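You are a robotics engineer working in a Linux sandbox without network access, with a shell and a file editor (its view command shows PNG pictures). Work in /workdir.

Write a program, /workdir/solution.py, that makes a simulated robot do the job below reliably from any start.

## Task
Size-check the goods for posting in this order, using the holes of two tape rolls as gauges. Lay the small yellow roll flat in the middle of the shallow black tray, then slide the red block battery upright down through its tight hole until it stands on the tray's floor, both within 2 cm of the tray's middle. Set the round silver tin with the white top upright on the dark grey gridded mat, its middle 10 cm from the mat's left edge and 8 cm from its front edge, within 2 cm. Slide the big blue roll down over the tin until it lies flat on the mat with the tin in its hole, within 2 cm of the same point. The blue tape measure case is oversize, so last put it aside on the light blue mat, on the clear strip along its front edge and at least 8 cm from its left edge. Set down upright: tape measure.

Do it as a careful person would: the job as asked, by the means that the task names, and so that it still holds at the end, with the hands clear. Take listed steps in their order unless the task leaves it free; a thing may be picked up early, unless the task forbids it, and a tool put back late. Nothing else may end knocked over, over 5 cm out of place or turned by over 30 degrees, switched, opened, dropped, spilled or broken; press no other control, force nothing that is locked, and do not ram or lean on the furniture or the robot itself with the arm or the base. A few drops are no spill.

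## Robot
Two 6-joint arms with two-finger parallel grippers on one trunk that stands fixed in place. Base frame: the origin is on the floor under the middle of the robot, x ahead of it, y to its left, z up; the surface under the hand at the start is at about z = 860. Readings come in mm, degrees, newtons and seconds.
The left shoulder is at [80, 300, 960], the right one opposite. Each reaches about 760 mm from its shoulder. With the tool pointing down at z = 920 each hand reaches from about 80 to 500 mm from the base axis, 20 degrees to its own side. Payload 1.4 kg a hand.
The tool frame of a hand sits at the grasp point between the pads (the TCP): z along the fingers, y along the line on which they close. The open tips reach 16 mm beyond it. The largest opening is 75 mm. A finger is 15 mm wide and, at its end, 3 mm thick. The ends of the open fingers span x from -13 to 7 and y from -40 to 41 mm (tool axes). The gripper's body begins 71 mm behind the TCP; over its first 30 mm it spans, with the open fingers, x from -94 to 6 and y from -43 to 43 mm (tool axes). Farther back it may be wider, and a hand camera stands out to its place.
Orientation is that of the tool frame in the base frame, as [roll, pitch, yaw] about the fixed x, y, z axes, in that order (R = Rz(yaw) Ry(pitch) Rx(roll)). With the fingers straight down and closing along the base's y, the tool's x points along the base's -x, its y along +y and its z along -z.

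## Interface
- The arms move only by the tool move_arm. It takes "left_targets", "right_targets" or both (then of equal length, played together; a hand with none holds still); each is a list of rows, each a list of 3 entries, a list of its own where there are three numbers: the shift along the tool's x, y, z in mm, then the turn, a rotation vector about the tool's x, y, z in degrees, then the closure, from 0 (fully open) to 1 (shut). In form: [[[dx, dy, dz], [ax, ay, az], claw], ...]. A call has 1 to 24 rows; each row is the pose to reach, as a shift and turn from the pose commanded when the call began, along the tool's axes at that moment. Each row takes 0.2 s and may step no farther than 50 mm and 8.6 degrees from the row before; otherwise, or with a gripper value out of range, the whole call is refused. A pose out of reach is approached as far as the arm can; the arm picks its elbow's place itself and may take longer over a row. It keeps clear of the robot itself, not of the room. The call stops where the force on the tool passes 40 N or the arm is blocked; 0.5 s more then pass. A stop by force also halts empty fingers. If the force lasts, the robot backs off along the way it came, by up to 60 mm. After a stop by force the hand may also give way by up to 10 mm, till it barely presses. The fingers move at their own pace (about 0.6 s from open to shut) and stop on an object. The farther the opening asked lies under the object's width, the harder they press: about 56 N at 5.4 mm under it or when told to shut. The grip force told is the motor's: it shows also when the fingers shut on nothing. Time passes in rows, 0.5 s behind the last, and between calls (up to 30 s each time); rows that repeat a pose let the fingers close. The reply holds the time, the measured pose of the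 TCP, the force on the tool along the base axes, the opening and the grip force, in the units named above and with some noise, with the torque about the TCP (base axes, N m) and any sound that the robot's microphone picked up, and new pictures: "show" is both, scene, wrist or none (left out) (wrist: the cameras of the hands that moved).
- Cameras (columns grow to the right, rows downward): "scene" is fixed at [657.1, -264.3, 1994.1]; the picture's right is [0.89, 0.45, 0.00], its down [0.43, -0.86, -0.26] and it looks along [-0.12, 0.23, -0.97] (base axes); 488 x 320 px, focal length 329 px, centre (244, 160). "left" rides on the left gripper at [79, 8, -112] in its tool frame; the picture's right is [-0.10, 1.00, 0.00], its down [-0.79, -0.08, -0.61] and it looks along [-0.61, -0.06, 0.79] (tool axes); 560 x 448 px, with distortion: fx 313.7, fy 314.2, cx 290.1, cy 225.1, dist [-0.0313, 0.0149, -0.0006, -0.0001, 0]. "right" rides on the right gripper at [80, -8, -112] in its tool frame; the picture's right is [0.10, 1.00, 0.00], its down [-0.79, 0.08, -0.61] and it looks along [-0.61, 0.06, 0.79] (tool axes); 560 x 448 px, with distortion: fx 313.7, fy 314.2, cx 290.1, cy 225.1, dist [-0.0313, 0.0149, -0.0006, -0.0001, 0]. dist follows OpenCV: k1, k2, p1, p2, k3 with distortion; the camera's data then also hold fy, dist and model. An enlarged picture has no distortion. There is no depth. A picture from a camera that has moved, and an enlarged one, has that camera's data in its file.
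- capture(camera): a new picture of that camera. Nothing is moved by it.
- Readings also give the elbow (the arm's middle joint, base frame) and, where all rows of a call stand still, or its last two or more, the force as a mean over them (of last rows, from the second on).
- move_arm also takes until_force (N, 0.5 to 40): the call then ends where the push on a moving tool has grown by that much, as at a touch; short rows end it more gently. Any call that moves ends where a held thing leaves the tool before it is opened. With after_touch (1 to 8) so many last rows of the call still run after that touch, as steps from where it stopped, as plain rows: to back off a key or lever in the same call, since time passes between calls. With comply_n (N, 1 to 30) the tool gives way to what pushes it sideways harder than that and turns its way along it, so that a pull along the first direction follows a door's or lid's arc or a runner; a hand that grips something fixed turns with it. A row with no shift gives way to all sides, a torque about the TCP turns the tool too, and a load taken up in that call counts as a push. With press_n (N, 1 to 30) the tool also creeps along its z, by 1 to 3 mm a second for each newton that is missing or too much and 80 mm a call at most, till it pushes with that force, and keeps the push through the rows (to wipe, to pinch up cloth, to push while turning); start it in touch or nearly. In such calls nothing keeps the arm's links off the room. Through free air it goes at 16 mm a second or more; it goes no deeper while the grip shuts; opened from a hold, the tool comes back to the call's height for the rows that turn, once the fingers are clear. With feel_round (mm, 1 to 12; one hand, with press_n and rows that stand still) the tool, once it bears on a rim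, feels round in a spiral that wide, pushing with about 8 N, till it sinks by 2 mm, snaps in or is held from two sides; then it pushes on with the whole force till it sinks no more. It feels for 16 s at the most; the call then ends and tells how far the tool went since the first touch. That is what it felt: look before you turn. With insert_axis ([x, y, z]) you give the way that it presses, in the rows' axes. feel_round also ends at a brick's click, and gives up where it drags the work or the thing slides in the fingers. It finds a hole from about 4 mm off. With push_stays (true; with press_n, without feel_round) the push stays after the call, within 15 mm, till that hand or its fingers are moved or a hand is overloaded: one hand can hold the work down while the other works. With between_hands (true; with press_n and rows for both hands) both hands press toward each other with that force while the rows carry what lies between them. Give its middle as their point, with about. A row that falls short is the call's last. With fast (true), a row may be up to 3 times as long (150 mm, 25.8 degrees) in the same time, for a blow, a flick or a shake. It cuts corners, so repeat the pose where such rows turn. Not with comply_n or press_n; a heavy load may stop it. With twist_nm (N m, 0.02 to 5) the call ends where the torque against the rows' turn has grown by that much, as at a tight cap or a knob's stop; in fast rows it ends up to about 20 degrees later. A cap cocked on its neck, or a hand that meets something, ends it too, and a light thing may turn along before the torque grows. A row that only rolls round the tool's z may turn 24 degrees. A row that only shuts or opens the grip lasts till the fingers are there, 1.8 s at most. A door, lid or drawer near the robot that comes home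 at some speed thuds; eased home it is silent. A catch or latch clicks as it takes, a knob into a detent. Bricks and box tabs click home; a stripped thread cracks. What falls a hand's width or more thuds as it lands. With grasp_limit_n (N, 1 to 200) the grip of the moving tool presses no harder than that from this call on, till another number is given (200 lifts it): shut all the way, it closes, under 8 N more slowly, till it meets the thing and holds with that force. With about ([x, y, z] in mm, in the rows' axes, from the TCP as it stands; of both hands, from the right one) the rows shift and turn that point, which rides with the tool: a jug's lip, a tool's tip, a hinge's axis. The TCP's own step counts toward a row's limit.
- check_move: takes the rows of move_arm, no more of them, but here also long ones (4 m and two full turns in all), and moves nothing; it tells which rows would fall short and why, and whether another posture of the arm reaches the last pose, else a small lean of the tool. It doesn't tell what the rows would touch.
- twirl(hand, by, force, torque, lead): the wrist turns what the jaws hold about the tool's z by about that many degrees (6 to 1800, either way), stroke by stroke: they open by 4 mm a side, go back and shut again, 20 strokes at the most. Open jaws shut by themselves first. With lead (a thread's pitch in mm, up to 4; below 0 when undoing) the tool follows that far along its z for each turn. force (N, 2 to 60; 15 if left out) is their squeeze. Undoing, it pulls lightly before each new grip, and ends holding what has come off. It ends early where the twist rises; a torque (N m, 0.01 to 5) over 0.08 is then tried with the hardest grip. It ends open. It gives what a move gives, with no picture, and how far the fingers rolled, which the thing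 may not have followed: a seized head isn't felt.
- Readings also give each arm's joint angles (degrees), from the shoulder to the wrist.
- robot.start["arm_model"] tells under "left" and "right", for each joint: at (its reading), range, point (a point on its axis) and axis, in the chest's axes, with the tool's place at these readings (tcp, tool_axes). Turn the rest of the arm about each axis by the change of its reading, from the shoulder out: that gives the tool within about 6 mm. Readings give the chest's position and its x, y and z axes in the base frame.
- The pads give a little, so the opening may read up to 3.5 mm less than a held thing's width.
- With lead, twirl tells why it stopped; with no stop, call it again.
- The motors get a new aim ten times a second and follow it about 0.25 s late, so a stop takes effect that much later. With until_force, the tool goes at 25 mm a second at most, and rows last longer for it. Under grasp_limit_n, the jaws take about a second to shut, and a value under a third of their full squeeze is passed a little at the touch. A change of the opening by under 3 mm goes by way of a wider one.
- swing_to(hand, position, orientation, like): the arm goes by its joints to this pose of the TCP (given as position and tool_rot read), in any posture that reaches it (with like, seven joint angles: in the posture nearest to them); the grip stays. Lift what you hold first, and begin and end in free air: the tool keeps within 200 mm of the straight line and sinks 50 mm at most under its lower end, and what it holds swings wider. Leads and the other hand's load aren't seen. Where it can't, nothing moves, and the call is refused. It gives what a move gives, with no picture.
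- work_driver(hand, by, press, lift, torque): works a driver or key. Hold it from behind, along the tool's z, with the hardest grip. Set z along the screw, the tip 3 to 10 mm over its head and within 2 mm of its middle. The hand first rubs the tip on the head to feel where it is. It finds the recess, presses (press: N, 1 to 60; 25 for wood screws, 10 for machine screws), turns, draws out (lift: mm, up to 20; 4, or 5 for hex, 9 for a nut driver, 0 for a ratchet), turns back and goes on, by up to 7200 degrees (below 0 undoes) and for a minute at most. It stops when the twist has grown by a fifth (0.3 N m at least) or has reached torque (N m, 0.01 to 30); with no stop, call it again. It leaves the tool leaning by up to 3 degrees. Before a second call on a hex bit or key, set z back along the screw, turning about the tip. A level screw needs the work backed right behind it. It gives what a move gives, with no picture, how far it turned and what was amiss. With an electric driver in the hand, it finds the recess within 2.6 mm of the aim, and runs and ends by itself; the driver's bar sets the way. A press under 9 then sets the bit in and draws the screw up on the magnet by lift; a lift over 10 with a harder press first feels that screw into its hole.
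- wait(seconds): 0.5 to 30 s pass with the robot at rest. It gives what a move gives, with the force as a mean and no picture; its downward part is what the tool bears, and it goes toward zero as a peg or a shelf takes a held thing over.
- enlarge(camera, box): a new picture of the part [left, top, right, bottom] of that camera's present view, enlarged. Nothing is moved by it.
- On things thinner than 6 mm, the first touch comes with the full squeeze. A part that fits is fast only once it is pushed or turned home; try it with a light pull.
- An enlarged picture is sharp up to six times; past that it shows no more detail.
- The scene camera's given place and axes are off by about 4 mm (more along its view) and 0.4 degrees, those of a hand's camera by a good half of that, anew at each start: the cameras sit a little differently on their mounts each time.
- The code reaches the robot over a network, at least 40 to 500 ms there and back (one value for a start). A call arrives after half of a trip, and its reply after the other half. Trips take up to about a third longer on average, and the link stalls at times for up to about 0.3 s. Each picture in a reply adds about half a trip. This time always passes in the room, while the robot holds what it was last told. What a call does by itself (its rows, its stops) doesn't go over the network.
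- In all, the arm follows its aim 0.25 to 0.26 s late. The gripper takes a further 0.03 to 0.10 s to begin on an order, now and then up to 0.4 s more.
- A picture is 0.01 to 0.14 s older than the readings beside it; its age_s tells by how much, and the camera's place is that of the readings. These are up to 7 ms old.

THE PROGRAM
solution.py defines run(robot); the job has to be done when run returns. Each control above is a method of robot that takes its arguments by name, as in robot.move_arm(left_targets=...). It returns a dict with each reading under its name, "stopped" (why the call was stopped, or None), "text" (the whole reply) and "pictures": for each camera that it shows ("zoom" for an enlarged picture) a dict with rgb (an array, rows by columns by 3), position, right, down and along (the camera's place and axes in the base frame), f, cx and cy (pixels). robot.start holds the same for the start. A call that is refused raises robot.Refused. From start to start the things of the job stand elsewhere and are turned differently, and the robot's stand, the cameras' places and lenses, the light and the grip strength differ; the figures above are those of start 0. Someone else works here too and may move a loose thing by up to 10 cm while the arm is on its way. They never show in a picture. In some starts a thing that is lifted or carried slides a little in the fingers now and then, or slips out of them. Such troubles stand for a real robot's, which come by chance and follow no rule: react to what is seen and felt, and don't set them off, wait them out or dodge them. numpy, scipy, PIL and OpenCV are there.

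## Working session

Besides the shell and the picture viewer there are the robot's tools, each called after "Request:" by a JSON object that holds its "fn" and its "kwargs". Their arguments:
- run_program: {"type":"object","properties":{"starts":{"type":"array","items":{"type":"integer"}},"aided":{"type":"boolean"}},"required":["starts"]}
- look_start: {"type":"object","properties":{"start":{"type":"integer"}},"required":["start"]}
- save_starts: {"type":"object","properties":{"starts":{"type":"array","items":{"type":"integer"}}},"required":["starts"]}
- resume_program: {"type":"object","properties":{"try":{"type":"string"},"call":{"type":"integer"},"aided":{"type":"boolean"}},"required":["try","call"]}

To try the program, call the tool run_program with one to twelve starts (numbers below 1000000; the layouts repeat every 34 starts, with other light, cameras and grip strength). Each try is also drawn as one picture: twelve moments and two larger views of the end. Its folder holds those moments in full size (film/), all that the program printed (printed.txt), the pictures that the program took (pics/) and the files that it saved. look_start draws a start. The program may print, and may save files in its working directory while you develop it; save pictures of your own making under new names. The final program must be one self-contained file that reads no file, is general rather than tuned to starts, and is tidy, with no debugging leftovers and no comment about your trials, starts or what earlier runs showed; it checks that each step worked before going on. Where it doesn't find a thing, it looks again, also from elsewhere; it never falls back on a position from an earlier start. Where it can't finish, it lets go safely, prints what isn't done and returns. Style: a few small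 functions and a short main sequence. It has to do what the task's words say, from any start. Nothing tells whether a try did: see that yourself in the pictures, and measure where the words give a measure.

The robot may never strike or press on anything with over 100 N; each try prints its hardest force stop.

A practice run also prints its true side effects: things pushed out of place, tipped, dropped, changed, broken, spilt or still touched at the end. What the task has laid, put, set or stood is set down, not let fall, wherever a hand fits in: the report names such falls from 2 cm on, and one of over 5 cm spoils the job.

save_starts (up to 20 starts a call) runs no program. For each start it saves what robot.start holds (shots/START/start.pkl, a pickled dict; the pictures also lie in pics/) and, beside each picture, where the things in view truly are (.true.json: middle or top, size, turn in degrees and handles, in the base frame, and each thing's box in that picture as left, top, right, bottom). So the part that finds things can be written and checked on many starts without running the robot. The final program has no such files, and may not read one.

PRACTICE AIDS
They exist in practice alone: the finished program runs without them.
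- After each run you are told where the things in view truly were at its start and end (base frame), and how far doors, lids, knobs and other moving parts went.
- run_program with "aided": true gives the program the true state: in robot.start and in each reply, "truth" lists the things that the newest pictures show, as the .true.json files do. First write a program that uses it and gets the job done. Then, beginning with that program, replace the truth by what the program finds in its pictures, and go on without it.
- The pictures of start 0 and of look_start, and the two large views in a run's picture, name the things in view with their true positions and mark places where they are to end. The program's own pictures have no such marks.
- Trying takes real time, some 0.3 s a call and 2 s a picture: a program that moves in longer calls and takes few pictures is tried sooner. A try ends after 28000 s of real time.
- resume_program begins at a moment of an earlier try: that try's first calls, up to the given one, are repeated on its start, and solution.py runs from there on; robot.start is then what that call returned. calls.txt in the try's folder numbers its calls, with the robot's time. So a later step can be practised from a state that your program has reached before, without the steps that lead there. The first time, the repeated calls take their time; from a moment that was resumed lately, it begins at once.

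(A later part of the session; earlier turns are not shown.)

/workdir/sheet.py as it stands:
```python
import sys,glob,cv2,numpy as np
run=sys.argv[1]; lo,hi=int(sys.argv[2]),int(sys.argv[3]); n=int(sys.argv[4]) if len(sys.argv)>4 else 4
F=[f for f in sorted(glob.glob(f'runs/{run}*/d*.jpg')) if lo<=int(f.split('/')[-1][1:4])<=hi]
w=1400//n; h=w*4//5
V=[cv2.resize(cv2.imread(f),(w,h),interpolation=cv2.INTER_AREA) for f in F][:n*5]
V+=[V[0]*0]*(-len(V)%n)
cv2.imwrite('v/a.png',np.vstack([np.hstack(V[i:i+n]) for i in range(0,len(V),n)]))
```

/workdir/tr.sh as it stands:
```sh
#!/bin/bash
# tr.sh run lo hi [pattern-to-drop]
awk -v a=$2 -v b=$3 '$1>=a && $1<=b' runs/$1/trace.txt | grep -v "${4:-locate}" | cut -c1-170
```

View /workdir/start0/pics/000_scene.png

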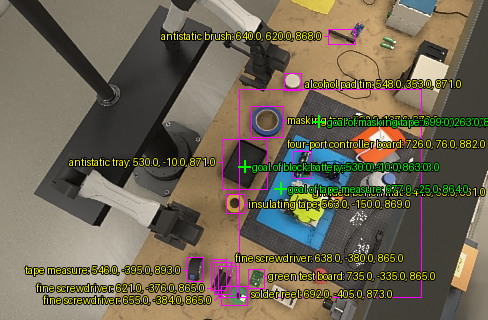

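```bash
cd /workdir && ./tr.sh 011_start14 76 215 "locate" | cut -c1-150
```

```text
  76     at [ 399.9 -299.5  999.7] [ 0.2 10. ] err [-0.1  0.5 -0.3] [ 0.1 -0.   0.2] F [-0.3, 1.4, -0.9] w 75.1 J3 82
  77     at [ 150.4 -601.4  999.7] [-71.8  10.4] err [ 0.4 -1.4 -0.3] [-0.4 -0.2  0.2] F [2.1, -1.6, 1.4] w 75.1 J3 92
  87 find yellow roll 0.99 [476.7 -51.4 863. ] 15 map-true [-3.3  2.6 -1. ] yaw -53.0 tilt 0
  87 plan battery [(41.0, 'r', 25, 10), (43.0, 'r', 15, 10), (44.0, 'r', 20, 10)]
  89     at [ 533.8 -337.   951.7] [10.3 24.9] err [ 0.9  2.7 -1.1] [ 0.1  0.1 -0.1] F [3.5, -0.1, 0.4] w 75.1 J3 70
  90 look right fix shift [-8.  -0.2  0. ] twist [-0.8  1.3 -0.6]
  90 find battery 0.61 [ 555.  -335.4  860. ] -173 map-true [5.  3.6 0. ] yaw 10.0 tilt 0
  91     at [ 552.1 -335.5  935.3] [ 8.  25.1] err [0.4 0.3 0.6] [-0.2 -0.2  0.6] F [-5.6, 0.0, -2.0] w 75.1 J3 65
  92 look right fix shift [-7.9 -0.3  0.2] twist [-0.8  1.3 -0.6]
  93     at [ 553.2 -335.8  932.1] [ 7.4 25.1] err [ 1.5 -0.   1.3] [-0.1 -0.2 -0.1] F [-0.5, -0.6, 0.6] w 75.1 J3 66
  94     at [ 550.2 -336.1  898.9] [ 7.2 24.3] err [-1.5 -0.3 -4.4] [ 0.   0.7 -0.2] F [0.7, 0.4, 1.8] w 75.1 J3 72
  95     at [ 550.3 -334.9  899.3] [ 7.7 24.4] err [-1.4  0.9 -4. ] [0.1 0.6 0.3] F [-2.8, 0.5, -3.6] w 75.1 J3 72
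  96     at [ 553.  -335.5  901.3] [ 7.1 25.2] err [ 1.3  0.3 -2. ] [ 0.  -0.2 -0.3] F [3.7, -0.7, 0.0] w 75.1 J3 72
  98 look right fix shift [-8.2  0.  -0.6] twist [-0.8  1.4 -0.7]
  98   load foot [ 556.3 -334.9  858.6] map-true [ 6.3  3.1 -2.4] tilt 1
  98 fit battery 0.37 [ 554.2 -334.8  860. ] lean [0. 0.] map-true [ 4.2  3.2 -1. ] tilt 1
  98 hold [15.9  0.  38.8] up [-24.4   0.  -51.9] width 16.3
  99     at [ 551.6 -335.8  916.5] [ 7.2 24.7] err [-1.2 -0.4 -5.3] [ 0.   0.5 -0.1] F [-0.5, -0.6, -2.4] w 16.3 J3 69
 100     at [ 552.7 -335.3  922.4] [ 7.1 25.1] err [-0.1  0.1  0.6] [-0.   0.1 -0.1] F [-5.3, -0.7, -3.3] w 16.3 J3 68
 100 travel bulge 0 foot height 37
 101     at [ 553.3 -335.1  941.7] [ 7.2 25.4] err [0.6 0.2 3.3] [-0.1 -0.3  0.1] F [1.9, -0.4, -3.4] w 16.3 J3 64
 103     at [474.2 -50.6 937.9] [30.8 25.6] err [-0.7  1.9  3.1] [ 0.3 -0.3 -0. ] F [5.0, 2.6, 1.4] w 16.6 J3 71
 104 look right fix shift [-5.2 -5.6 -1.9] twist [-0.1  1.8 -1.1]
 104   load foot [479.2 -55.6 894.8] map-true [ 4.2  6.4 -0.2] tilt 1
 104 fit battery 0.97 [479.  -55.3 886.9] lean [-0.3  0.7] map-true [ 4.   6.7 -8.1] tilt 1
 104 find yellow roll 0.70 [477. -51. 863.] 15 map-true [-3.  3. -1.] yaw -53.0 tilt 0
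 105     at [474.5 -51.4 936.6] [30.9 25.2] err [-1.   1.1 -0.1] [0.  0.1 0.1] F [-1.5, -1.6, -2.7] w 16.6 J3 71
 106 look right fix shift [-5.4 -5.8 -1.6] twist [-0.   1.8 -1.1]
 106   load foot [476.1 -50.4 887.4] map-true [ 4.1  6.6 -7.6] tilt 1
 106 fit battery 0.97 [476.  -50.3 887.2] lean [-0.1 -0. ] map-true [ 4.   6.7 -7.8] tilt 1
 106 find yellow roll 0.68 [477.1 -51.1 863. ] 0 map-true [-2.9  2.9 -1. ] yaw -53.0 tilt 0
 107     at [477.  -51.1 937. ] [30.8 25.8] err [1.5 1.5 1.6] [ 0.3 -0.5  0. ] F [-6.4, -3.2, -1.9] w 16.6 J3 71
 108     at [475.6 -52.1 936.6] [30.8 25.4] err [0.1 0.5 1.2] [ 0.3 -0.1  0. ] F [0.7, 0.9, 0.8] w 16.6 J3 71
 109     at [475.6 -52.5 934.5] [30.8 25.3] err [ 0.  -0.4  0.9] [-0.1  0.  -0. ] F [1.8, 1.0, 2.5] w 16.6 J3 71
 110     at [475.7 -51.7 931.7] [30.9 25.2] err [0.1 0.8 0.2] [-0.   0.1  0.1] F [-0.5, -0.3, 1.0] w 16.6 J3 71
 111     at [474.6 -53.9 924. ] [30.7 24.9] err [-0.9 -1.3 -4.7] [-0.3  0.2 -0.1] F [-6.1, -3.1, -2.4] w 16.6 J3 73
 112     at [478.  -50.7 924.1] [30.8 26. ] err [2.5 1.9 3.1] [ 0.5 -0.6 -0. ] F [5.0, 3.6, 5.9] w 16.6 J3 73
 113     at [478.  -50.9 923.9] [30.7 25.9] err [2.5 1.7 2.8] [ 0.4 -0.6 -0.1] F [2.4, 1.5, 4.8] w 16.6 J3 73
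 114     at [478.  -51.4 923.9] [30.8 26.2] err [2.5 1.2 3. ] [ 0.6 -0.8 -0. ] F [5.8, 3.3, 6.3] w 16.6 J3 74
 115     at [477.3 -50.7 923.8] [30.8 26.1] err [1.8 1.9 2.9] [ 0.5 -0.8  0. ] F [-1.3, -1.4, 2.8] w 16.6 J3 74
 116     at [477.4 -51.1 923.9] [30.8 26.1] err [1.9 1.5 3.1] [ 0.5 -0.8  0. ] F [2.3, 2.2, 3.6] w 16.6 J3 74
 116 down 11.0 8.0
 117     at [465.8 -58.  926.4] [30.8 22. ] err [-11.6  -6.9 -13.5] [-2.2  3.5 -0.1] F [1.3, -0.1, -0.9] w 16.6 J3 71
 118 look right fix shift [-6.3 -4.1 -0.7] twist [-0.2  1.7 -1.2]
 118   load foot [464.3 -56.3 877.3] map-true [ 2.3  6.7 -8.7] tilt 3
 118 fit battery 0.97 [464.3 -56.4 877.7] lean [2.6 1.5] map-true [ 2.3  6.6 -8.3] tilt 3
 118 find yellow roll 0.73 [477.  -50.9 863. ] 0 map-true [-3.   3.1 -1. ] yaw -53.0 tilt 0
 119     at [473.  -54.  929.8] [30.9 24.1] err [-2.4 -1.6 -6.7] [-0.6  0.9  0.1] F [2.4, 2.4, -0.3] w 16.6 J3 71
 120     at [476.8 -51.7 936.2] [30.9 25.3] err [ 1.4  0.7 -0.3] [ 0.  -0.1  0.1] F [5.9, 3.9, -0.1] w 16.6 J3 70
 121     at [474.9 -52.1 934.3] [30.6 24.9] err [-0.5  0.3 -2.2] [-0.1  0.3 -0.2] F [4.7, 3.8, 1.0] w 16.6 J3 71
 122 look right fix shift [-6.7 -3.6 -1.8] twist [-0.2  1.8 -1.3]
 122   load foot [475.7 -50.3 883.6] map-true [ 3.7  6.7 -8.4] tilt 0
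 122 fit battery 0.98 [475.7 -50.3 883.5] lean [0.3 0.2] map-true [ 3.7  6.7 -8.5] tilt 0
 122 find yellow roll 0.69 [477. -51. 863.] 0 map-true [-3.  3. -1.] yaw -53.0 tilt 0
 123     at [474.6 -52.7 932.7] [30.8 24.8] err [-0.9 -0.2 -2.4] [-0.2  0.3 -0. ] F [-4.4, -1.8, -2.5] w 16.6 J3 71
 124     at [475.2 -52.7 934.5] [31.2 25.1] err [-0.3 -0.2 -0.6] [-0.2 -0.   0.4] F [-0.8, 0.3, -0.8] w 16.6 J3 71
 125     at [475.5 -53.  931.7] [31.1 25.2] err [ 0.3 -0.3  0.2] [ 0.  -0.1 -0.1] F [9.0, 5.7, 1.2] w 16.6 J3 72
 126     at [474.6 -53.3 927.9] [31.1 25.1] err [-0.9 -0.3 -0.8] [-0.   0.1 -0. ] F [5.9, 4.6, 0.5] w 16.6 J3 73
 127     at [475.9 -52.7 925. ] [31.  25.4] err [ 0.4 -0.2  0.1] [ 0.1 -0.2  0.2] F [1.9, 1.3, 1.6] w 16.6 J3 73
 128     at [476.  -52.8 924. ] [31.  25.4] err [ 0.1 -0.1  2. ] [ 0. -0.  0.] F [4.1, 3.8, 3.9] w 16.6 J3 73
 129     at [476. -53. 924.] [31.  25.7] err [ 0.  -0.2  3. ] [ 0.1 -0.3 -0. ] F [4.6, 4.3, 4.5] w 16.6 J3 74
 130     at [476.  -52.9 923.9] [31. 26.] err [0.  0.1 2.9] [ 0.1 -0.3 -0. ] F [3.5, 3.4, 5.6] w 16.6 J3 75
 131     at [476.  -52.8 923.8] [31.  26.1] err [0.  0.1 2.9] [ 0.  -0.1  0. ] F [3.9, 2.7, 8.1] w 16.6 J3 75
 132     at [476.2 -52.7 923.7] [31.  26.3] err [0.2 0.1 2.9] [ 0.1 -0.2  0. ] F [4.7, 3.2, 7.9] w 16.6 J3 75
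 132 down 11.1 8.0
 133     at [475.5 -53.1 931.1] [31.  25.8] err [-0.7 -0.4 -8.5] [-0.1  0.5 -0. ] F [1.0, 2.4, -0.9] w 16.6 J3 73
 134 look right fix shift [-6.7 -3.6 -1.6] twist [-0.1  1.8 -1.3]
 134   load foot [477.4 -51.1 881.5] map-true [ 4.4  6.9 -8.5] tilt 1
 134 fit battery 0.97 [477.2 -50.9 881.7] lean [-0.5 -0.5] map-true [ 4.2  7.1 -8.3] tilt 1
 134 find yellow roll 0.68 [477.4 -50.7 863. ] 0 map-true [-3.6  2.3 -1. ] yaw -53.0 tilt 0
 135     at [476.8 -52.7 931.1] [30.6 24.5] err [ 0.7 -0.2 -5.3] [-0.6  0.4 -0.2] F [-7.8, -4.6, -2.6] w 16.6 J3 70
 136     at [476.9 -53.1 932. ] [30.6 24.6] err [ 0.8 -0.6 -4.4] [-0.5  0.3 -0.2] F [-0.6, -0.4, -1.8] w 16.6 J3 70
 137     at [476.1 -52.2 931.6] [31.1 24.7] err [-0.   0.3 -4.8] [0.  0.5 0.3] F [5.6, 3.2, 0.3] w 16.6 J3 70
 138     at [475.7 -52.1 934.8] [30.7 25. ] err [-0.4  0.4 -1.6] [ 0.1  0.3 -0.1] F [1.8, 1.0, -1.5] w 16.6 J3 70
 139 look right fix shift [-6.6 -3.7 -1.9] twist [-0.2  1.8 -1.3]
 139   load foot [477.  -50.2 885.2] map-true [ 4.   7.8 -7.8] tilt 0
 139 fit battery 0.98 [477.  -50.3 884.9] lean [ 0.2 -0.2] map-true [ 4.   7.7 -8.1] tilt 0
 139 find yellow roll 0.70 [477.4 -50.8 863. ] 0 map-true [-3.6  2.2 -1. ] yaw -53.0 tilt 0
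 140     at [476.4 -51.8 933.6] [30.8 25.2] err [0.6 0.4 2. ] [ 0.1 -0.   0. ] F [3.1, 1.7, 0.9] w 16.6 J3 71
 141     at [475.4 -52.5 929.3] [30.8 25.2] err [-0.5  0.  -1.3] [ 0.  0. -0.] F [3.8, 3.0, 1.6] w 16.6 J3 72
 142     at [474.7 -52.7 924.3] [30.8 25.2] err [-0.7 -0.2 -2. ] [ 0. -0. -0.] F [5.4, 3.7, 0.4] w 16.6 J3 73
 143     at [478.1 -51.5 923.9] [30.7 26. ] err [2.2 1.  2.6] [ 0.3 -0.7 -0.1] F [-5.6, -3.0, -0.6] w 16.6 J3 74
 144     at [477.8 -51.3 923.7] [31.1 26. ] err [1.9 1.2 2.8] [ 0.4 -0.7  0.3] F [-4.5, -2.3, -0.2] w 16.6 J3 74
 145     at [477.6 -51.  923.7] [30.9 26. ] err [1.7 1.5 3. ] [ 0.4 -0.7  0.1] F [-1.3, -1.4, 2.2] w 16.6 J3 74
 146     at [478.  -52.  923.6] [30.7 25.9] err [2.1 0.5 2.9] [ 0.4 -0.6 -0.1] F [-0.1, -0.2, 2.4] w 16.6 J3 74
 147     at [477.3 -51.4 923.1] [30.9 25.7] err [1.4 1.1 2.5] [ 0.3 -0.4  0.1] F [-3.4, -2.9, 2.6] w 16.6 J3 73
 147 down 10.4 8.0
 148     at [470.9 -55.5 933.3] [30.8 23.5] err [-6.4 -4.1 -6.4] [-1.2  1.8 -0.1] F [-6.5, -4.1, -4.4] w 16.6 J3 70
 149 look right fix shift [-5.7 -4.9 -1.1] twist [-0.1  1.7 -1.1]
 149   load foot [471.8 -55.4 884.3] map-true [ 2.8  6.6 -8.7] tilt 2
 149 fit battery 0.91 [471.7 -55.4 884.9] lean [1.3 0.9] map-true [ 2.7  6.6 -8.1] tilt 2
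 149 find yellow roll 0.72 [477.3 -50.9 863. ] 0 map-true [-3.7  2.1 -1. ] yaw -53.0 tilt 0
 150     at [474.9 -54.3 935.3] [30.8 24.6] err [-1.  -1.7 -0.7] [-0.2  0.5  0. ] F [4.8, 3.3, 1.7] w 16.6 J3 70
 151     at [475.6 -53.1 935.1] [30.8 24.9] err [-0.3 -0.5 -0.9] [-0.2  0.2 -0. ] F [5.2, 2.1, 1.9] w 16.6 J3 70
 152 look right fix shift [-5.2 -5.5 -1.4] twist [-0.   1.8 -1.1]
 152   load foot [477.5 -52.1 885.5] map-true [ 3.5  6.9 -7.5] tilt 0
 152 fit battery 0.95 [477.4 -51.8 884.7] lean [0.2 0.4] map-true [ 3.4  7.2 -8.3] tilt 0
 152 find yellow roll 0.70 [477.3 -50.7 863. ] 0 map-true [-3.7  2.3 -1. ] yaw -53.0 tilt 0
 153     at [475.4 -53.2 930. ] [30.7 24.8] err [-0.7 -0.5 -5.4] [-0.3  0.3 -0.1] F [5.8, 2.5, 1.0] w 16.6 J3 72
 154     at [474.5 -54.  932.1] [30.7 24.5] err [-1.6 -1.3 -3.3] [-0.4  0.6 -0.1] F [-1.9, -1.3, -3.2] w 16.6 J3 71
 155     at [477.6 -52.  935.7] [30.8 25.6] err [1.5 0.7 0.3] [ 0.3 -0.3  0. ] F [-2.0, -0.8, -3.6] w 16.6 J3 71
 156     at [476.7 -52.2 935.6] [30.8 25.4] err [0.6 0.5 0.2] [ 0.2 -0.1  0. ] F [2.9, 1.2, -0.3] w 16.6 J3 71
 157     at [476.7 -52.1 935.6] [30.9 25.3] err [0.6 0.6 0.2] [ 0.  -0.1  0.1] F [1.9, 0.7, -1.4] w 16.6 J3 71
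 158     at [474.8 -53.2 935.3] [30.9 24.9] err [-1.3 -0.5 -0.1] [-0.2  0.2  0.1] F [5.0, 3.3, 0.2] w 16.6 J3 71
 159     at [476.1 -52.4 933.4] [30.4 25.3] err [0.  0.3 1.1] [-0.  -0.1 -0.4] F [4.2, 2.4, 1.4] w 16.2 J3 71
 160     at [475.7 -53.5 929. ] [30.5 25.1] err [-0.4 -1.1 -1.4] [-0.   0.2  0. ] F [-1.2, -1.4, -0.4] w 16.2 J3 72
 161     at [476.1 -51.3 926.7] [30.7 25.4] err [0.  1.4 0.7] [ 0.2 -0.1 -0.1] F [4.4, 3.0, 3.2] w 16.2 J3 73
 162     at [477.  -52.2 924.1] [31.  25.5] err [0.9 0.5 0.4] [ 0.2 -0.2  0.2] F [0.4, 0.5, 0.9] w 16.2 J3 73
 163     at [476.9 -51.9 923.9] [30.8 25.5] err [0.8 0.8 2.8] [ 0.1 -0.3 -0. ] F [3.1, 1.9, 4.3] w 16.2 J3 73
 164     at [477.1 -53.1 923.8] [30.7 25.7] err [ 1.  -0.4  2.9] [ 0.3 -0.4 -0.1] F [-4.2, -2.1, 1.5] w 16.2 J3 74
 165     at [476.6 -52.2 923.7] [30.8 25.7] err [0.5 0.5 2.9] [ 0.2 -0.4 -0. ] F [0.9, 0.1, 3.4] w 16.2 J3 74
 166     at [476.6 -52.2 923.5] [30.9 25.6] err [0.5 0.5 2.8] [ 0.2 -0.4  0.1] F [-3.2, -1.5, 3.2] w 16.2 J3 74
 167     at [477.1 -52.8 923.4] [30.8 25.6] err [ 1.  -0.1  2.9] [ 0.3 -0.3  0. ] F [-5.8, -1.4, 2.8] w 16.2 J3 74
 167 down 10.5 9.0
 168     at [475.  -53.6 936.2] [30.8 24.8] err [-2.1 -0.8 -3.7] [-0.5  0.7 -0. ] F [-7.4, -3.8, -2.2] w 16.2 J3 70
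 169 look right fix shift [-6.1 -4.1 -1. ] twist [-0.1  1.7 -1.2]
 169   load foot [475.2 -50.4 886.7] map-true [ 3.2  7.6 -8.3] tilt 0
 169 fit battery 0.98 [475.3 -50.6 887. ] lean [0.2 0.1] map-true [ 3.3  7.4 -8. ] tilt 0
 169 find yellow roll 0.69 [477.4 -50.7 863. ] 0 map-true [-3.6  2.3 -1. ] yaw -53.0 tilt 0
 170     at [477.7 -51.4 932.4] [30.7 25.2] err [ 1.6  1.1 -4.2] [ 0.1 -0.  -0.1] F [-0.7, -0.2, 0.5] w 16.2 J3 70
 171     at [474.6 -52.9 932. ] [30.8 24.4] err [-1.5 -0.4 -4.6] [-0.4  0.6 -0. ] F [1.4, 0.7, -0.2] w 16.2 J3 70
 172     at [475.2 -52.5 932.9] [30.8 24.6] err [-0.9 -0.  -3.7] [-0.3  0.5 -0. ] F [1.7, 1.6, -0.5] w 16.2 J3 70
 173     at [477.9 -51.1 936. ] [30.9 25.4] err [ 1.8  1.4 -0.6] [ 0.  -0.3  0.1] F [8.4, 5.2, 1.8] w 16.2 J3 70
 174     at [475.  -53.3 933.8] [30.8 24.6] err [-1.1 -0.8 -2.8] [-0.1  0.5 -0. ] F [1.7, 1.0, -1.3] w 16.2 J3 70
 175     at [476.2 -52.9 934.6] [30.8 25. ] err [ 0.1 -0.4 -2. ] [-0.   0.2  0. ] F [2.3, 0.2, -1.5] w 16.2 J3 70
 176 look right fix shift [-6.7 -3.5 -1.9] twist [-0.2  1.8 -1.3]
 176   load foot [476.6 -50.6 884.2] map-true [ 3.6  7.4 -8.8] tilt 0
 176 fit battery 0.98 [476.5 -50.4 884.4] lean [0.3 0.1] map-true [ 3.5  7.6 -8.6] tilt 0
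 176 find yellow roll 0.69 [477.4 -50.7 863. ] 0 map-true [-3.6  2.3 -1. ] yaw -53.0 tilt 0
 177     at [477.4 -51.9 934.6] [30.7 25.4] err [ 1.2  0.7 -0.3] [ 0.  -0.2 -0.1] F [5.9, 4.1, 0.3] w 16.2 J3 70
 178     at [474.9 -52.9 935.9] [30.8 25.4] err [-1.3 -0.3  1. ] [ 0.  -0.2 -0. ] F [9.9, 4.0, 1.7] w 16.2 J3 71
 179     at [474.3 -54.3 937.2] [30.7 25.2] err [-1.9 -1.7  2.3] [ 0.2  0.1 -0.1] F [-10.2, -5.2, -3.9] w 16.2 J3 71
 180     at [479.  -50.6 937. ] [31.1 25.6] err [2.8 2.  2.1] [-0.  -0.5  0.3] F [3.7, 2.1, 0.3] w 16.2 J3 70
 181     at [479.3 -51.9 935.4] [30.8 25.5] err [3.1 0.7 0.5] [ 0.2 -0.2  0. ] F [2.8, 1.2, -0.4] w 16.2 J3 70
 182     at [474.5 -53.3 930.3] [30.9 24.6] err [-1.7 -0.7 -4.6] [-0.3  0.5  0.1] F [5.7, 3.7, -0.1] w 16.2 J3 71
 183     at [474.3 -54.7 925.3] [30.8 24.7] err [-1.9 -2.1 -2. ] [-0.2  0.5  0. ] F [6.0, 3.6, 1.6] w 16.2 J3 73
 184     at [474.  -53.2 923.8] [30.8 25.1] err [-2.2 -0.6  1.5] [-0.1  0.1 -0. ] F [4.3, 1.9, 3.2] w 16.2 J3 74
 185     at [476.  -53.2 923.4] [30.8 25.5] err [-0.2 -0.6  2.6] [ 0.3 -0.1  0. ] F [-5.6, -2.0, -0.3] w 16.2 J3 74
 186     at [476.5 -53.2 923.6] [30.8 25.9] err [0.5 0.  3.2] [ 0.2 -0.3 -0. ] F [5.8, 4.5, 6.5] w 16.2 J3 74
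 187     at [476.6 -53.1 923.1] [30.8 25.9] err [0.1 0.1 2.5] [0. 0. 0.] F [4.8, 3.7, 8.3] w 16.2 J3 74
 188     at [476.5 -52.7 923.2] [30.8 26.2] err [-0.1  0.4  3.1] [ 0.1 -0.3 -0. ] F [4.3, 3.1, 8.2] w 16.2 J3 75
 188 down 10.8 6.0
 189     at [474.6 -53.7 930.1] [30.9 25.4] err [-1.9 -1.  -9.3] [-0.4  0.7  0.1] F [-6.6, -3.6, -3.1] w 16.2 J3 73
 190 look right fix shift [-6.7 -3.8 -1.6] twist [-0.1  1.7 -1.2]
 190   load foot [476.1 -51.8 881.3] map-true [ 4.1  8.2 -7.7] tilt 0
 190 fit battery 0.96 [476.2 -51.8 881.4] lean [-0.3 -0.4] map-true [ 4.2  8.2 -7.6] tilt 0
 190 find yellow roll 0.70 [477.7 -50.4 863. ] 0 map-true [-3.3  2.6 -1. ] yaw -53.0 tilt 0
 191     at [477.  -52.1 930.4] [30.5 24.7] err [ 0.5  0.2 -5.8] [-0.3  0.4 -0.3] F [-9.7, -5.2, -2.5] w 16.2 J3 70
 192     at [475.3 -52.2 933.4] [30.8 24.3] err [-1.2  0.1 -2.8] [-0.4  0.8 -0. ] F [-3.7, -2.9, -2.9] w 16.2 J3 69
 193     at [477.2 -52.1 934.1] [30.8 24.9] err [ 0.7  0.2 -2.1] [-0.   0.3  0. ] F [9.7, 6.6, 1.3] w 16.2 J3 70
 194 look right fix shift [-6.4 -4.2 -1.9] twist [-0.   1.8 -1.2]
 194   load foot [478.5 -50.9 884.2] map-true [ 3.5  7.1 -7.8] tilt 0
 194 fit battery 0.97 [478.6 -51.  883.7] lean [0.4 0.2] map-true [ 3.6  7.  -8.3] tilt 0
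 194 find yellow roll 0.70 [477.7 -50.5 863. ] 0 map-true [-3.3  2.5 -1. ] yaw -53.0 tilt 0
 195     at [477.2 -51.9 936.5] [30.8 25.1] err [0.8 0.4 1.2] [-0.   0.1  0. ] F [7.1, 4.5, 1.3] w 16.2 J3 70
 196     at [475.6 -53.1 934.3] [30.7 25.4] err [-0.8 -0.8 -1. ] [ 0.1 -0.2 -0.1] F [8.8, 5.0, 2.1] w 16.2 J3 71
 197     at [475.5 -53.3 934.1] [30.9 25.2] err [-0.9 -1.  -1.2] [ 0.  -0.   0.1] F [-7.0, -5.1, -2.9] w 16.2 J3 71
 198     at [476.1 -52.1 937.4] [31.  25.5] err [-0.3  0.2  2.1] [ 0.1 -0.3  0.2] F [-3.3, -2.6, -1.8] w 16.2 J3 71
 199     at [476.6 -52.5 937.2] [30.7 25.4] err [ 0.2 -0.2  1.9] [ 0.1 -0.2 -0.1] F [-9.0, -5.5, -3.4] w 16.2 J3 70
 200     at [476.4 -51.9 934.3] [30.8 25. ] err [ 0.   0.4 -1. ] [-0.2  0.1 -0. ] F [-5.0, -2.7, -1.7] w 16.2 J3 70
 201     at [477.6 -51.1 932.6] [30.8 25.4] err [1.2 0.8 1.3] [ 0.3 -0.3  0. ] F [0.2, 0.1, 1.7] w 16.2 J3 71
 202     at [476.8 -52.1 928.3] [30.7 25.2] err [ 0.4  0.2 -1.3] [ 0.2  0.1 -0.1] F [7.5, 3.7, 1.2] w 16.2 J3 72
 203     at [476.9 -52.4 923.9] [30.7 25.2] err [ 0.1 -0.3 -1.4] [ 0. -0. -0.] F [4.0, 2.4, 3.0] w 16.2 J3 73
 204     at [476.5 -51.3 923.3] [30.9 25.2] err [-0.4  1.1  2.4] [-0.1 -0.   0.2] F [0.2, -0.6, 2.6] w 16.2 J3 73
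 205     at [476.7 -51.8 923.7] [30.7 25.6] err [0.3 0.5 3.4] [ 0.2 -0.4 -0.1] F [6.7, 4.3, 5.2] w 16.2 J3 73
 206     at [476.6 -52.3 923.3] [30.7 25.9] err [-0.1 -0.5  2.6] [ 0.2 -0.2 -0.1] F [-2.6, -1.6, 3.6] w 16.2 J3 74
 207     at [476.4 -51.3 923.5] [30.9 26.2] err [-0.2  1.   3.2] [ 0.1 -0.3  0.2] F [6.8, 4.0, 7.0] w 16.2 J3 75
 208     at [477.5 -52.8 923. ] [30.7 25.7] err [ 1.1 -0.5  2.5] [ 0.4 -0.4 -0.1] F [-5.9, -3.3, 1.3] w 16.2 J3 74
 208 down 10.2 8.0
 209     at [475.5 -53.2 931.1] [30.7 24.8] err [-2.  -0.4 -8.7] [-0.5  0.7  0.1] F [-7.3, -4.8, -3.3] w 16.2 J3 71
 209 PRINT the battery does not go down
 210 travel bulge 0 foot height 34
 211     at [475.4 -54.6 942.3] [30.6 24.6] err [-0.5 -0.7 -1.5] [-0.1  0.2 -0.1] F [-6.9, -3.2, -2.9] w 16.2 J3 68
 212     at [ 513.1 -256.9  918.8] [ 5.3 24.1] err [ 0.1 -0.5 -9. ] [-0.2  1.1 -0.3] F [-4.0, -0.2, -1.1] w 16.2 J3 83
 213 look right fix shift [-8.3  0.8  0.3] twist [-0.7  1.7 -1. ]
 213   load foot [ 512.4 -250.3  871.4] map-true [ 4.4  3.7 -8.6] tilt 1
 214     at [ 513.8 -255.4  917.9] [ 5.6 24.9] err [ 0.8  1.1 -3.9] [0.1 0.3 0. ] F [0.6, 0.3, -0.9] w 16.2 J3 84
 215     at [ 515.4 -256.1  917.1] [ 5.5 25.3] err [ 1.6 -0.7  2.2] [ 0.  -0.4 -0.1] F [1.7, 0.5, 1.7] w 16.2 J3 84
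```

```bash
cd /workdir && python3 sheet.py 011_start14 87 150 4
```

```text
(no output)
```

View /workdir/v/a.png

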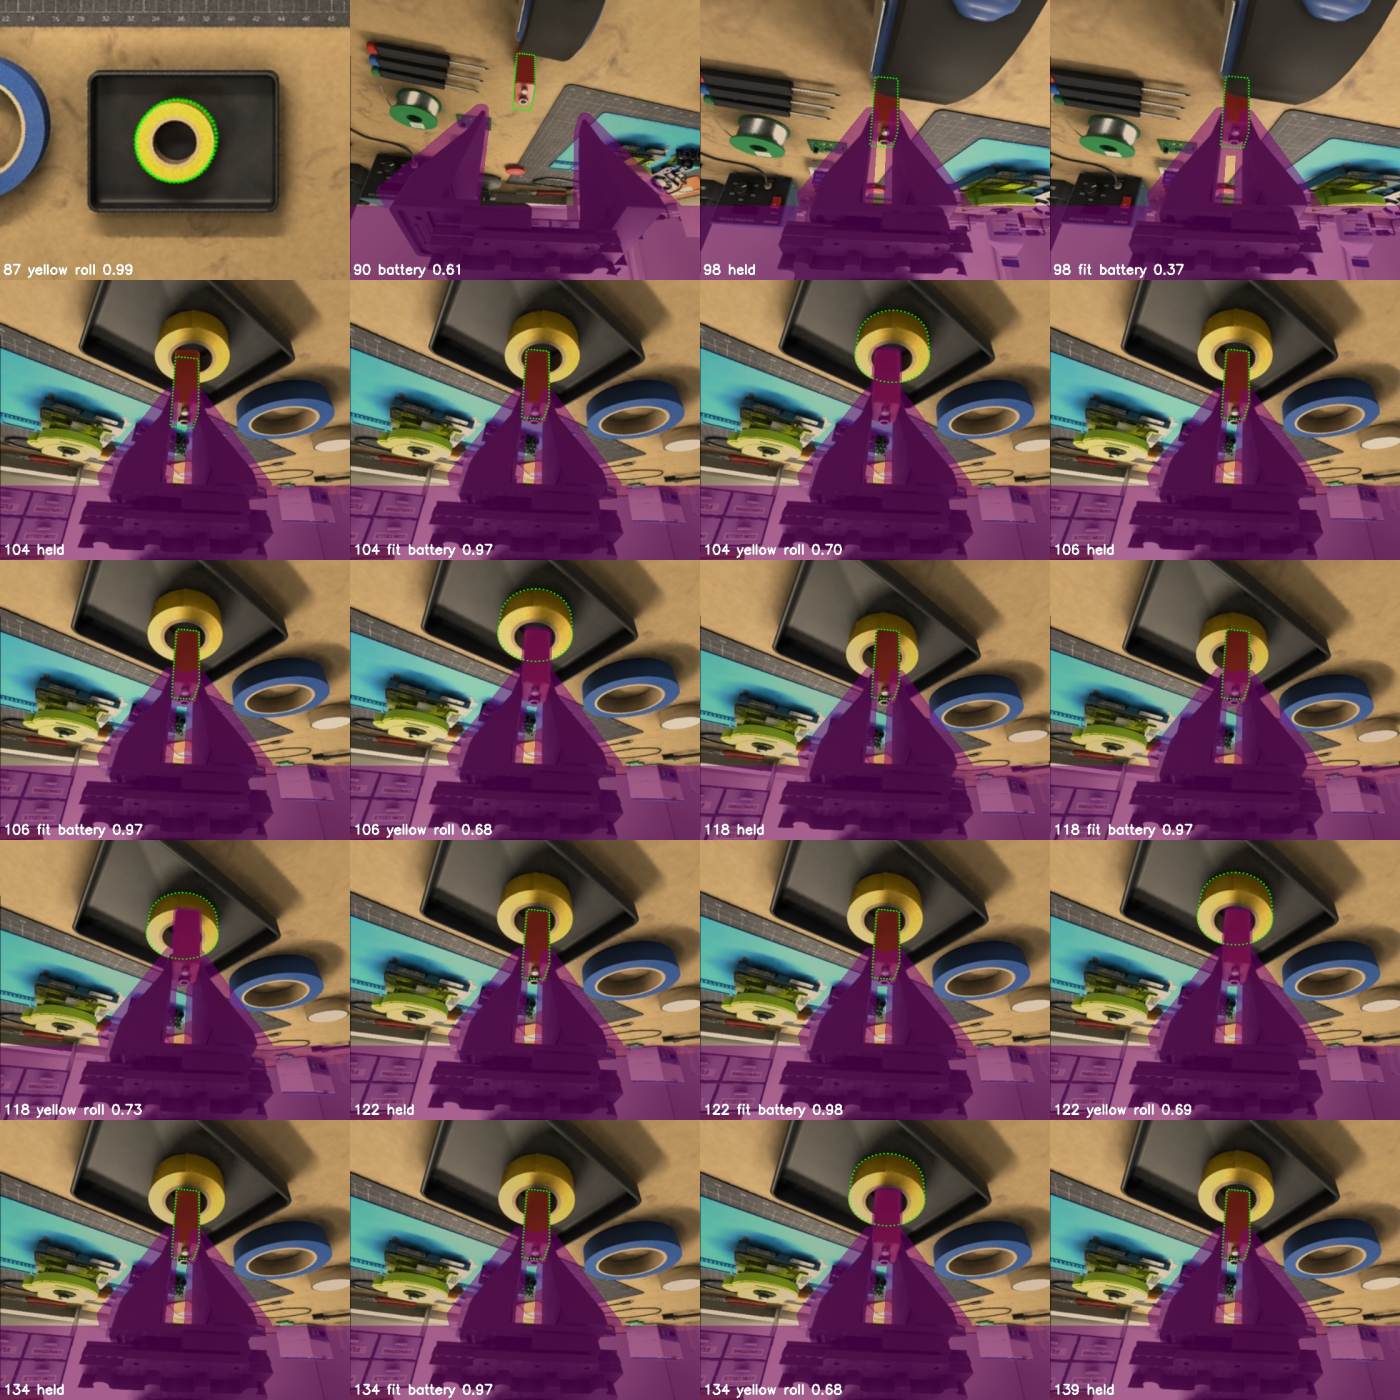

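```bash
cd /workdir && grep -n "PRINT\|STOP" runs/011_start{8,22,5,9}/trace.txt | cut -c1-170; grep "plan" runs/011_start{8,22,5,9}/trace.txt | grep "blue\|tape\|tin" | cut -c1-150
```

```text
runs/011_start8/trace.txt:189: 164 STOP stopped in row 1 (left hand): the force on the tool passed its limit at 40 N (the readings are from after the stop); the commanded
runs/011_start8/trace.txt:190: 164 PRINT the left arm was stopped: stopped in row 1 (left hand): the force on the tool passed its limit at 40 N (the readings are from aft
runs/011_start8/trace.txt:194: 167 PRINT the left hand is held up
runs/011_start8/trace.txt:198: 170 PRINT the left hand is held up
runs/011_start8/trace.txt:202: 173 PRINT the left hand is held up
runs/011_start8/trace.txt:308: 278 PRINT all things are in place
runs/011_start22/trace.txt:171: 153 PRINT the left hand is held up
runs/011_start22/trace.txt:222: 197 PRINT the left hand is held up
runs/011_start22/trace.txt:226: 200 PRINT the left hand is held up
runs/011_start22/trace.txt:341: 307 PRINT all things are in place
runs/011_start5/trace.txt:113: 103 PRINT the tin is not where it was
runs/011_start5/trace.txt:134: 128 STOP stopped in row 12 (left hand): the held thing left the tool; the commanded pose is now the measured one | ['clock: 184.1', 'stoppe
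runs/011_start5/trace.txt:135: 128 PRINT the left arm was stopped: stopped in row 12 (left hand): the held thing left the tool; the commanded pose is now the measured one
runs/011_start5/trace.txt:145: 144 PRINT the tin is not where it was
runs/011_start5/trace.txt:154: 161 PRINT the tin is not where it was
runs/011_start5/trace.txt:282: 281 PRINT something is under the tape measure
runs/011_start5/trace.txt:295: 291 PRINT something is under the tape measure
runs/011_start5/trace.txt:307: 299 PRINT something is under the tape measure
runs/011_start5/trace.txt:319: 307 PRINT something is under the tape measure
runs/011_start5/trace.txt:373: 365 PRINT all things are in place
runs/011_start9/trace.txt:201: 171 PRINT not in place: tape measure
runs/011_start8/trace.txt:  94 plan tin [(5.0, 'l', 35, -3), (6.0, 'l', 30, -3), (8.0, 'l', 40, -3)]
runs/011_start8/trace.txt: 132 plan blue roll [(5.0, 'l', 30, -25), (5.0, 'l', 35, -25), (5.0, 'l', 35, -25)]
runs/011_start8/trace.txt: 194 plan blue roll [(5.0, 'l', 35, -9), (5.0, 'l', 35, -9), (6.0, 'l', 30, -9)]
runs/011_start8/trace.txt: 241 plan tape measure [(72.0, 'r', 60, 45), (72.0, 'r', 55, 45), (76.0, 'r', 45, 45)]
runs/011_start22/trace.txt:  99 plan tin [(5.0, 'l', 35, -3), (8.0, 'l', 40, -3), (13.0, 'l', 45, -3)]
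runs/011_start22/trace.txt: 134 plan blue roll [(5.0, 'l', 35, -23), (5.0, 'l', 35, -23), (6.0, 'l', 30, -23)]
runs/011_start22/trace.txt: 180 plan blue roll [(4.0, 'l', 30, -23), (5.0, 'l', 35, -23), (5.0, 'l', 35, -23)]
runs/011_start22/trace.txt: 228 plan blue roll [(4.0, 'l', 30, -23), (5.0, 'l', 30, -23), (5.0, 'l', 35, -23)]
runs/011_start22/trace.txt: 274 plan tape measure [(73.0, 'r', 50, -34), (80.0, 'r', 55, -34), (81.0, 'r', 45, -34)]
runs/011_start5/trace.txt: 100 plan tin [(5.0, 'l', 35, 7), (8.0, 'l', 40, 7), (12.0, 'l', 30, 7)]
runs/011_start5/trace.txt: 117 plan tin [(5.0, 'l', 35, 13), (8.0, 'l', 40, 13), (15.0, 'l', 45, 13)]
runs/011_start5/trace.txt: 141 plan tin [(5.0, 'l', 35, 7), (8.0, 'l', 40, 7), (15.0, 'l', 45, 7)]
runs/011_start5/trace.txt: 158 plan tin [(5.0, 'l', 35, 7), (8.0, 'l', 40, 7), (15.0, 'l', 45, 7)]
runs/011_start5/trace.txt: 175 plan tin [(5.0, 'l', 35, 7), (8.0, 'l', 40, 7), (15.0, 'l', 45, 7)]
runs/011_start5/trace.txt: 209 plan blue roll [(5.0, 'l', 35, -13), (5.0, 'l', 35, -13), (8.0, 'l', 40, -13)]
runs/011_start5/trace.txt: 257 plan tape measure [(74.0, 'r', 60, -66), (74.0, 'r', 50, -66), (79.0, 'r', 55, -66)]
runs/011_start5/trace.txt: 327 plan tape measure [(71.0, 'r', 60, -10), (71.0, 'r', 50, -10), (76.0, 'r', 55, -10)]
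runs/011_start9/trace.txt:  88 plan tin [(15.0, 'l', 45, -15), (20.0, 'l', 50, -15), (27.0, 'l', 55, -15)]
runs/011_start9/trace.txt: 123 plan blue roll [(16.0, 'l', 45, -15), (18.0, 'l', 50, -15), (19.0, 'l', 45, -45)]
runs/011_start9/trace.txt: 164 plan tape measure []
runs/011_start9/trace.txt: 164 plan tape measure []
```

```bash
cd /workdir && ./tr.sh 011_start8 146 175 | cut -c1-140; ./tr.sh 011_start22 140 154 | cut -c1-140; grep "find" runs/011_start9/trace.txt | head -7 | cut -c1-140
```

```text
 146     at [631.2 249.2 928.9] [ 5.2 29.7] err [1.1 0.1 4.1] [ 0.1 -0.3 -0.4] F [-13.9, 1.0, -4.0] w 15.2 J3 33
 148 find tin 0.00 [639. 204. 862.] -9 map-true [-13.  -7.   0.] yaw -1.0 tilt 0
 149 look left fix shift [-16.2  -8.1 -12.6] twist [-1.6  3.8  2.4]
 149   load foot [631.9 199.4 895.6] map-true [-11.1  -6.6   0.6] tilt 1
 149 fit blue roll 1.00 [631.7 199.  894.7] lean [ 0.4 -0.3] map-true [-11.3  -7.   -0.3] tilt 1
 150     at [628.8 251.5 926.6] [ 5.7 30. ] err [-1.  -0.6  3.3] [-0.1 -0.   0.1] F [-12.0, 0.8, -4.0] w 15.2 J3 29
 151 look left fix shift [-18.3  -8.3 -13.9] twist [-1.7  3.8  2.4]
 151   load foot [635.8 206.1 895.3] map-true [-10.2  -6.9  -1.7] tilt 1
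 151 fit blue roll 0.99 [635.5 205.8 895.4] lean [0.2 0.5] map-true [-10.5  -7.2  -1.6] tilt 1
 152     at [627.7 252.9 923.2] [ 5.6 29.9] err [-2.2  0.7 -0.3] [-0.2  0.4  0.1] F [-12.0, 0.7, -4.3] w 15.2 J3 28
 153     at [629.1 254.4 917.2] [ 5.8 29.7] err [ 1.4  1.5 -3. ] [0.4 0.3 0.2] F [-0.6, -0.3, -1.6] w 15.2 J3 28
 154     at [628.3 254.4 911.5] [ 5.8 29.2] err [-0.8  0.  -2.7] [0.1 0.5 0. ] F [14.2, -2.1, 0.9] w 15.2 J3 29
 155     at [630.2 251.9 913. ] [ 5.5 30.8] err [ 0.3 -0.3  4.5] [-0.1 -0.5 -0.1] F [14.6, -1.2, 2.1] w 15.2 J3 36
 156     at [629.9 253.  909.9] [ 5.6 31. ] err [-0.3  1.1 -0.1] [ 0.  -0.2  0.1] F [-1.0, -0.2, -2.5] w 15.2 J3 38
 157     at [630.5 251.8 909.8] [ 5.5 31.4] err [ 0.6 -1.2  2.9] [-0.  -0.4 -0.1] F [11.2, -0.8, -0.2] w 15.2 J3 39
 158     at [630.9 251.6 910.1] [ 5.4 32. ] err [ 0.4 -0.2  3.3] [-0.1 -0.6 -0.1] F [11.3, -0.1, 0.7] w 15.2 J3 41
 159     at [631.8 251.7 918.7] [ 5.6 32. ] err [ 1.9 -0.5 11.6] [-0.3 -1.7  0. ] F [-13.6, 0.6, -4.0] w 15.2 J3 37
 159 down 26.2 7.0
 160 look left fix shift [-14.4  -7.1 -12.4] twist [-1.7  3.8  2.2]
 160   load foot [645.7 207.5 890.4] map-true [-10.3  -7.5   0.4] tilt 2
 160 fit blue roll 0.83 [651.8 203.4 885. ] lean [-3.4  1.8] map-true [ -4.2 -11.6  -5. ] tilt 2
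 161     at [634.9 252.3 923.9] [ 5.8 31.9] err [-0.9 -0.6 -2.4] [ 0.   0.3 -0. ] F [-7.6, 0.7, -3.4] w 15.2 J3 35
 162     at [629.8 255.6 939.4] [ 5.7 30.9] err [4.8 0.2 8.5] [-0.1 -2.  -0. ] F [-0.9, 0.7, -0.8] w 15.2 J3 26
 163     at [622.9 256.2 928.2] [ 5.7 28.2] err [-2.1  0.8 -2.7] [0.1 0.8 0.1] F [-18.6, 2.2, -4.0] w 15.2 J3 24
 164 STOP stopped in row 1 (left hand): the force on the tool passed its limit at 40 N (the readings are from after the stop); the commanded
 164 PRINT the left arm was stopped: stopped in row 1 (left hand): the force on the tool passed its limit at 40 N (the readings are from aft
 165 travel bulge 0 foot height 37
 166     at [614.3 257.9 938. ] [ 5.9 27.4] err [-6.9  1.   2.3] [ 0.1 -0.3  0.2] F [-34.4, 2.6, -11.9] w 15.2 J3 24
 167     at [612.2 257.4 921.1] [ 5.8 25.5] err [ -9.    0.5 -14.6] [0.1 1.6 0.2] F [5.7, -0.5, 1.3] w 15.2 J3 26
 167 PRINT the left hand is held up
 168 travel bulge 0 foot height 37
 169     at [598.2 258.3 921.3] [ 5.5 24.6] err [-14.    0.9 -14.4] [ 0.1  0.9 -0.2] F [13.7, -1.1, 2.2] w 15.2 J3 38
 170     at [576.  260.6 922.1] [ 5.8 27.2] err [-36.2   3.2 -13.6] [-0.1 -1.7 -0.1] F [12.7, -2.2, 2.2] w 15.2 J3 61
 170 PRINT the left hand is held up
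 171 travel bulge 0 foot height 37
 172     at [559.8 262.8 928.3] [ 5.9 26.7] err [-13.5   1.2  -7.4] [-0.1 -0.2 -0.1] F [7.9, -0.7, -0.1] w 15.2 J3 66
 173     at [541.6 264.1 919.9] [ 5.8 26.6] err [-31.7   2.5 -15.8] [-0.1 -0.1 -0.1] F [6.1, -0.1, 1.5] w 15.2 J3 75
 173 PRINT the left hand is held up
 175     at [546.  263.4 925.4] [ 5.9 27.5] err [ 4.5 -0.8  8.7] [-0.1 -0.9 -0. ] F [-6.6, 0.8, -4.0] w 15.2 J3 74
 140 look left fix shift [ 5.7 -0.4 -9.4] twist [-2.5  2.8  2.1]
 141     at [477.4 176.8 885.5] [-22.6  34.4] err [-0.8  1.4 -3. ] [0.3 0.6 0.2] F [0.6, 0.5, 0.7] w 45.7 J3 112
 142     at [477.9 175.4 885.3] [-22.8  34.9] err [-0.3 -0.  -3.2] [ 0.   0.1 -0.1] F [2.3, -0.1, -1.6] w 45.7 J3 112
 143     at [477.5 175.1 886.9] [-22.8  34.9] err [-0.7 -0.3 -1.6] [-0.1  0.2 -0.1] F [0.3, 0.9, -2.2] w 45.7 J3 112
 145 look left fix shift [  5.8  -0.7 -10.2] twist [-2.6  2.7  2.2]
 145   load foot [463.8 129.5 857.7] map-true [ 4.8 -5.5 -2.3] tilt 0
 145 fit blue roll 0.96 [460.7 131.5 860. ] lean [-0.5  0.6] map-true [ 1.7 -3.5  0. ] tilt 0
 145 hold [ 14.3 -46.4  22.1] up [-32.3   0.4 -47.3] width 16.1
 146     at [474.5 175.4 901.4] [-22.7  34.1] err [-3.2  0.7 -4.9] [ 0.3  1.  -0.1] F [-0.1, 0.3, -3.2] w 16.1 J3 110
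 146 travel bulge 0 foot height 36
 147     at [472.5 176.5 917.2] [-22.6  33.7] err [-2.   1.1 -0.2] [0.1 0.4 0.1] F [-0.1, 0.7, -3.7] w 16.1 J3 107
 148     at [658.5 258.7 922.7] [-8.6 34.2] err [-1.9  3.1  0.1] [0.1 0.1 0. ] F [-9.7, 0.1, -2.8] w 16.1 J3 39
 150 find tin 0.11 [651.8 211.5 862. ] -9 map-true [-1.2  0.5  0. ] yaw -96.0 tilt 0
 151 look left fix shift [  2.7  -5.3 -10. ] twist [-2.2  2.8  2.3]
 151   load foot [648.9 208.4 896.3] map-true [ 1.9 -1.6  1.3] tilt 1
 151 fit blue roll 0.91 [648.8 208.5 895.1] lean [ 0.6 -0. ] map-true [ 1.8 -1.5  0.1] tilt 1
 152     at [664.5 261.1 923.9] [-8.2 35.3] err [3.9 2.6 3.1] [ 0.1 -0.6  0.4] F [2.2, 0.1, -0.3] w 16.1 J3 35
 153     at [657.8 259.4 903. ] [-8.5 32.9] err [ -2.8   0.9 -17.8] [0.1 1.8 0.1] F [11.1, -0.5, 0.7] w 16.1 J3 39
 153 PRINT the left hand is held up
 154 travel bulge 0 foot height 35
  11 find tray 1.00 [531.3  28.2 860. ] 90 map-true [  1.3 -11.8   0. ] yaw -90.0 tilt 0
  11 find yellow roll 1.00 [ 523.9 -112.7  860. ] 0 map-true [  0.9 -10.7   0. ] yaw -26.0 tilt 0
  11 find battery 0.94 [ 440.7 -195.   860. ] 47 map-true [  1.7 -10.    0. ] yaw -133.0 tilt 0
  11 find tin 1.00 [571.7 299.9 860. ] 0 map-true [  1.7 -16.1   0. ] yaw 143.0 tilt 0
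  11 find blue roll 0.98 [515.4 179.2 860. ] 0 map-true [  1.4 -13.8   0. ] yaw -92.0 tilt 0
  11 find tape measure 0.79 [ 534.5 -337.2  860. ] 88 map-true [ -1.5 -10.2   0. ] yaw -93.0 tilt 1
  15 find yellow roll 0.99 [ 523.8 -112.8  860. ] 0 map-true [  0.8 -10.8   0. ] yaw -26.0 tilt 0
```

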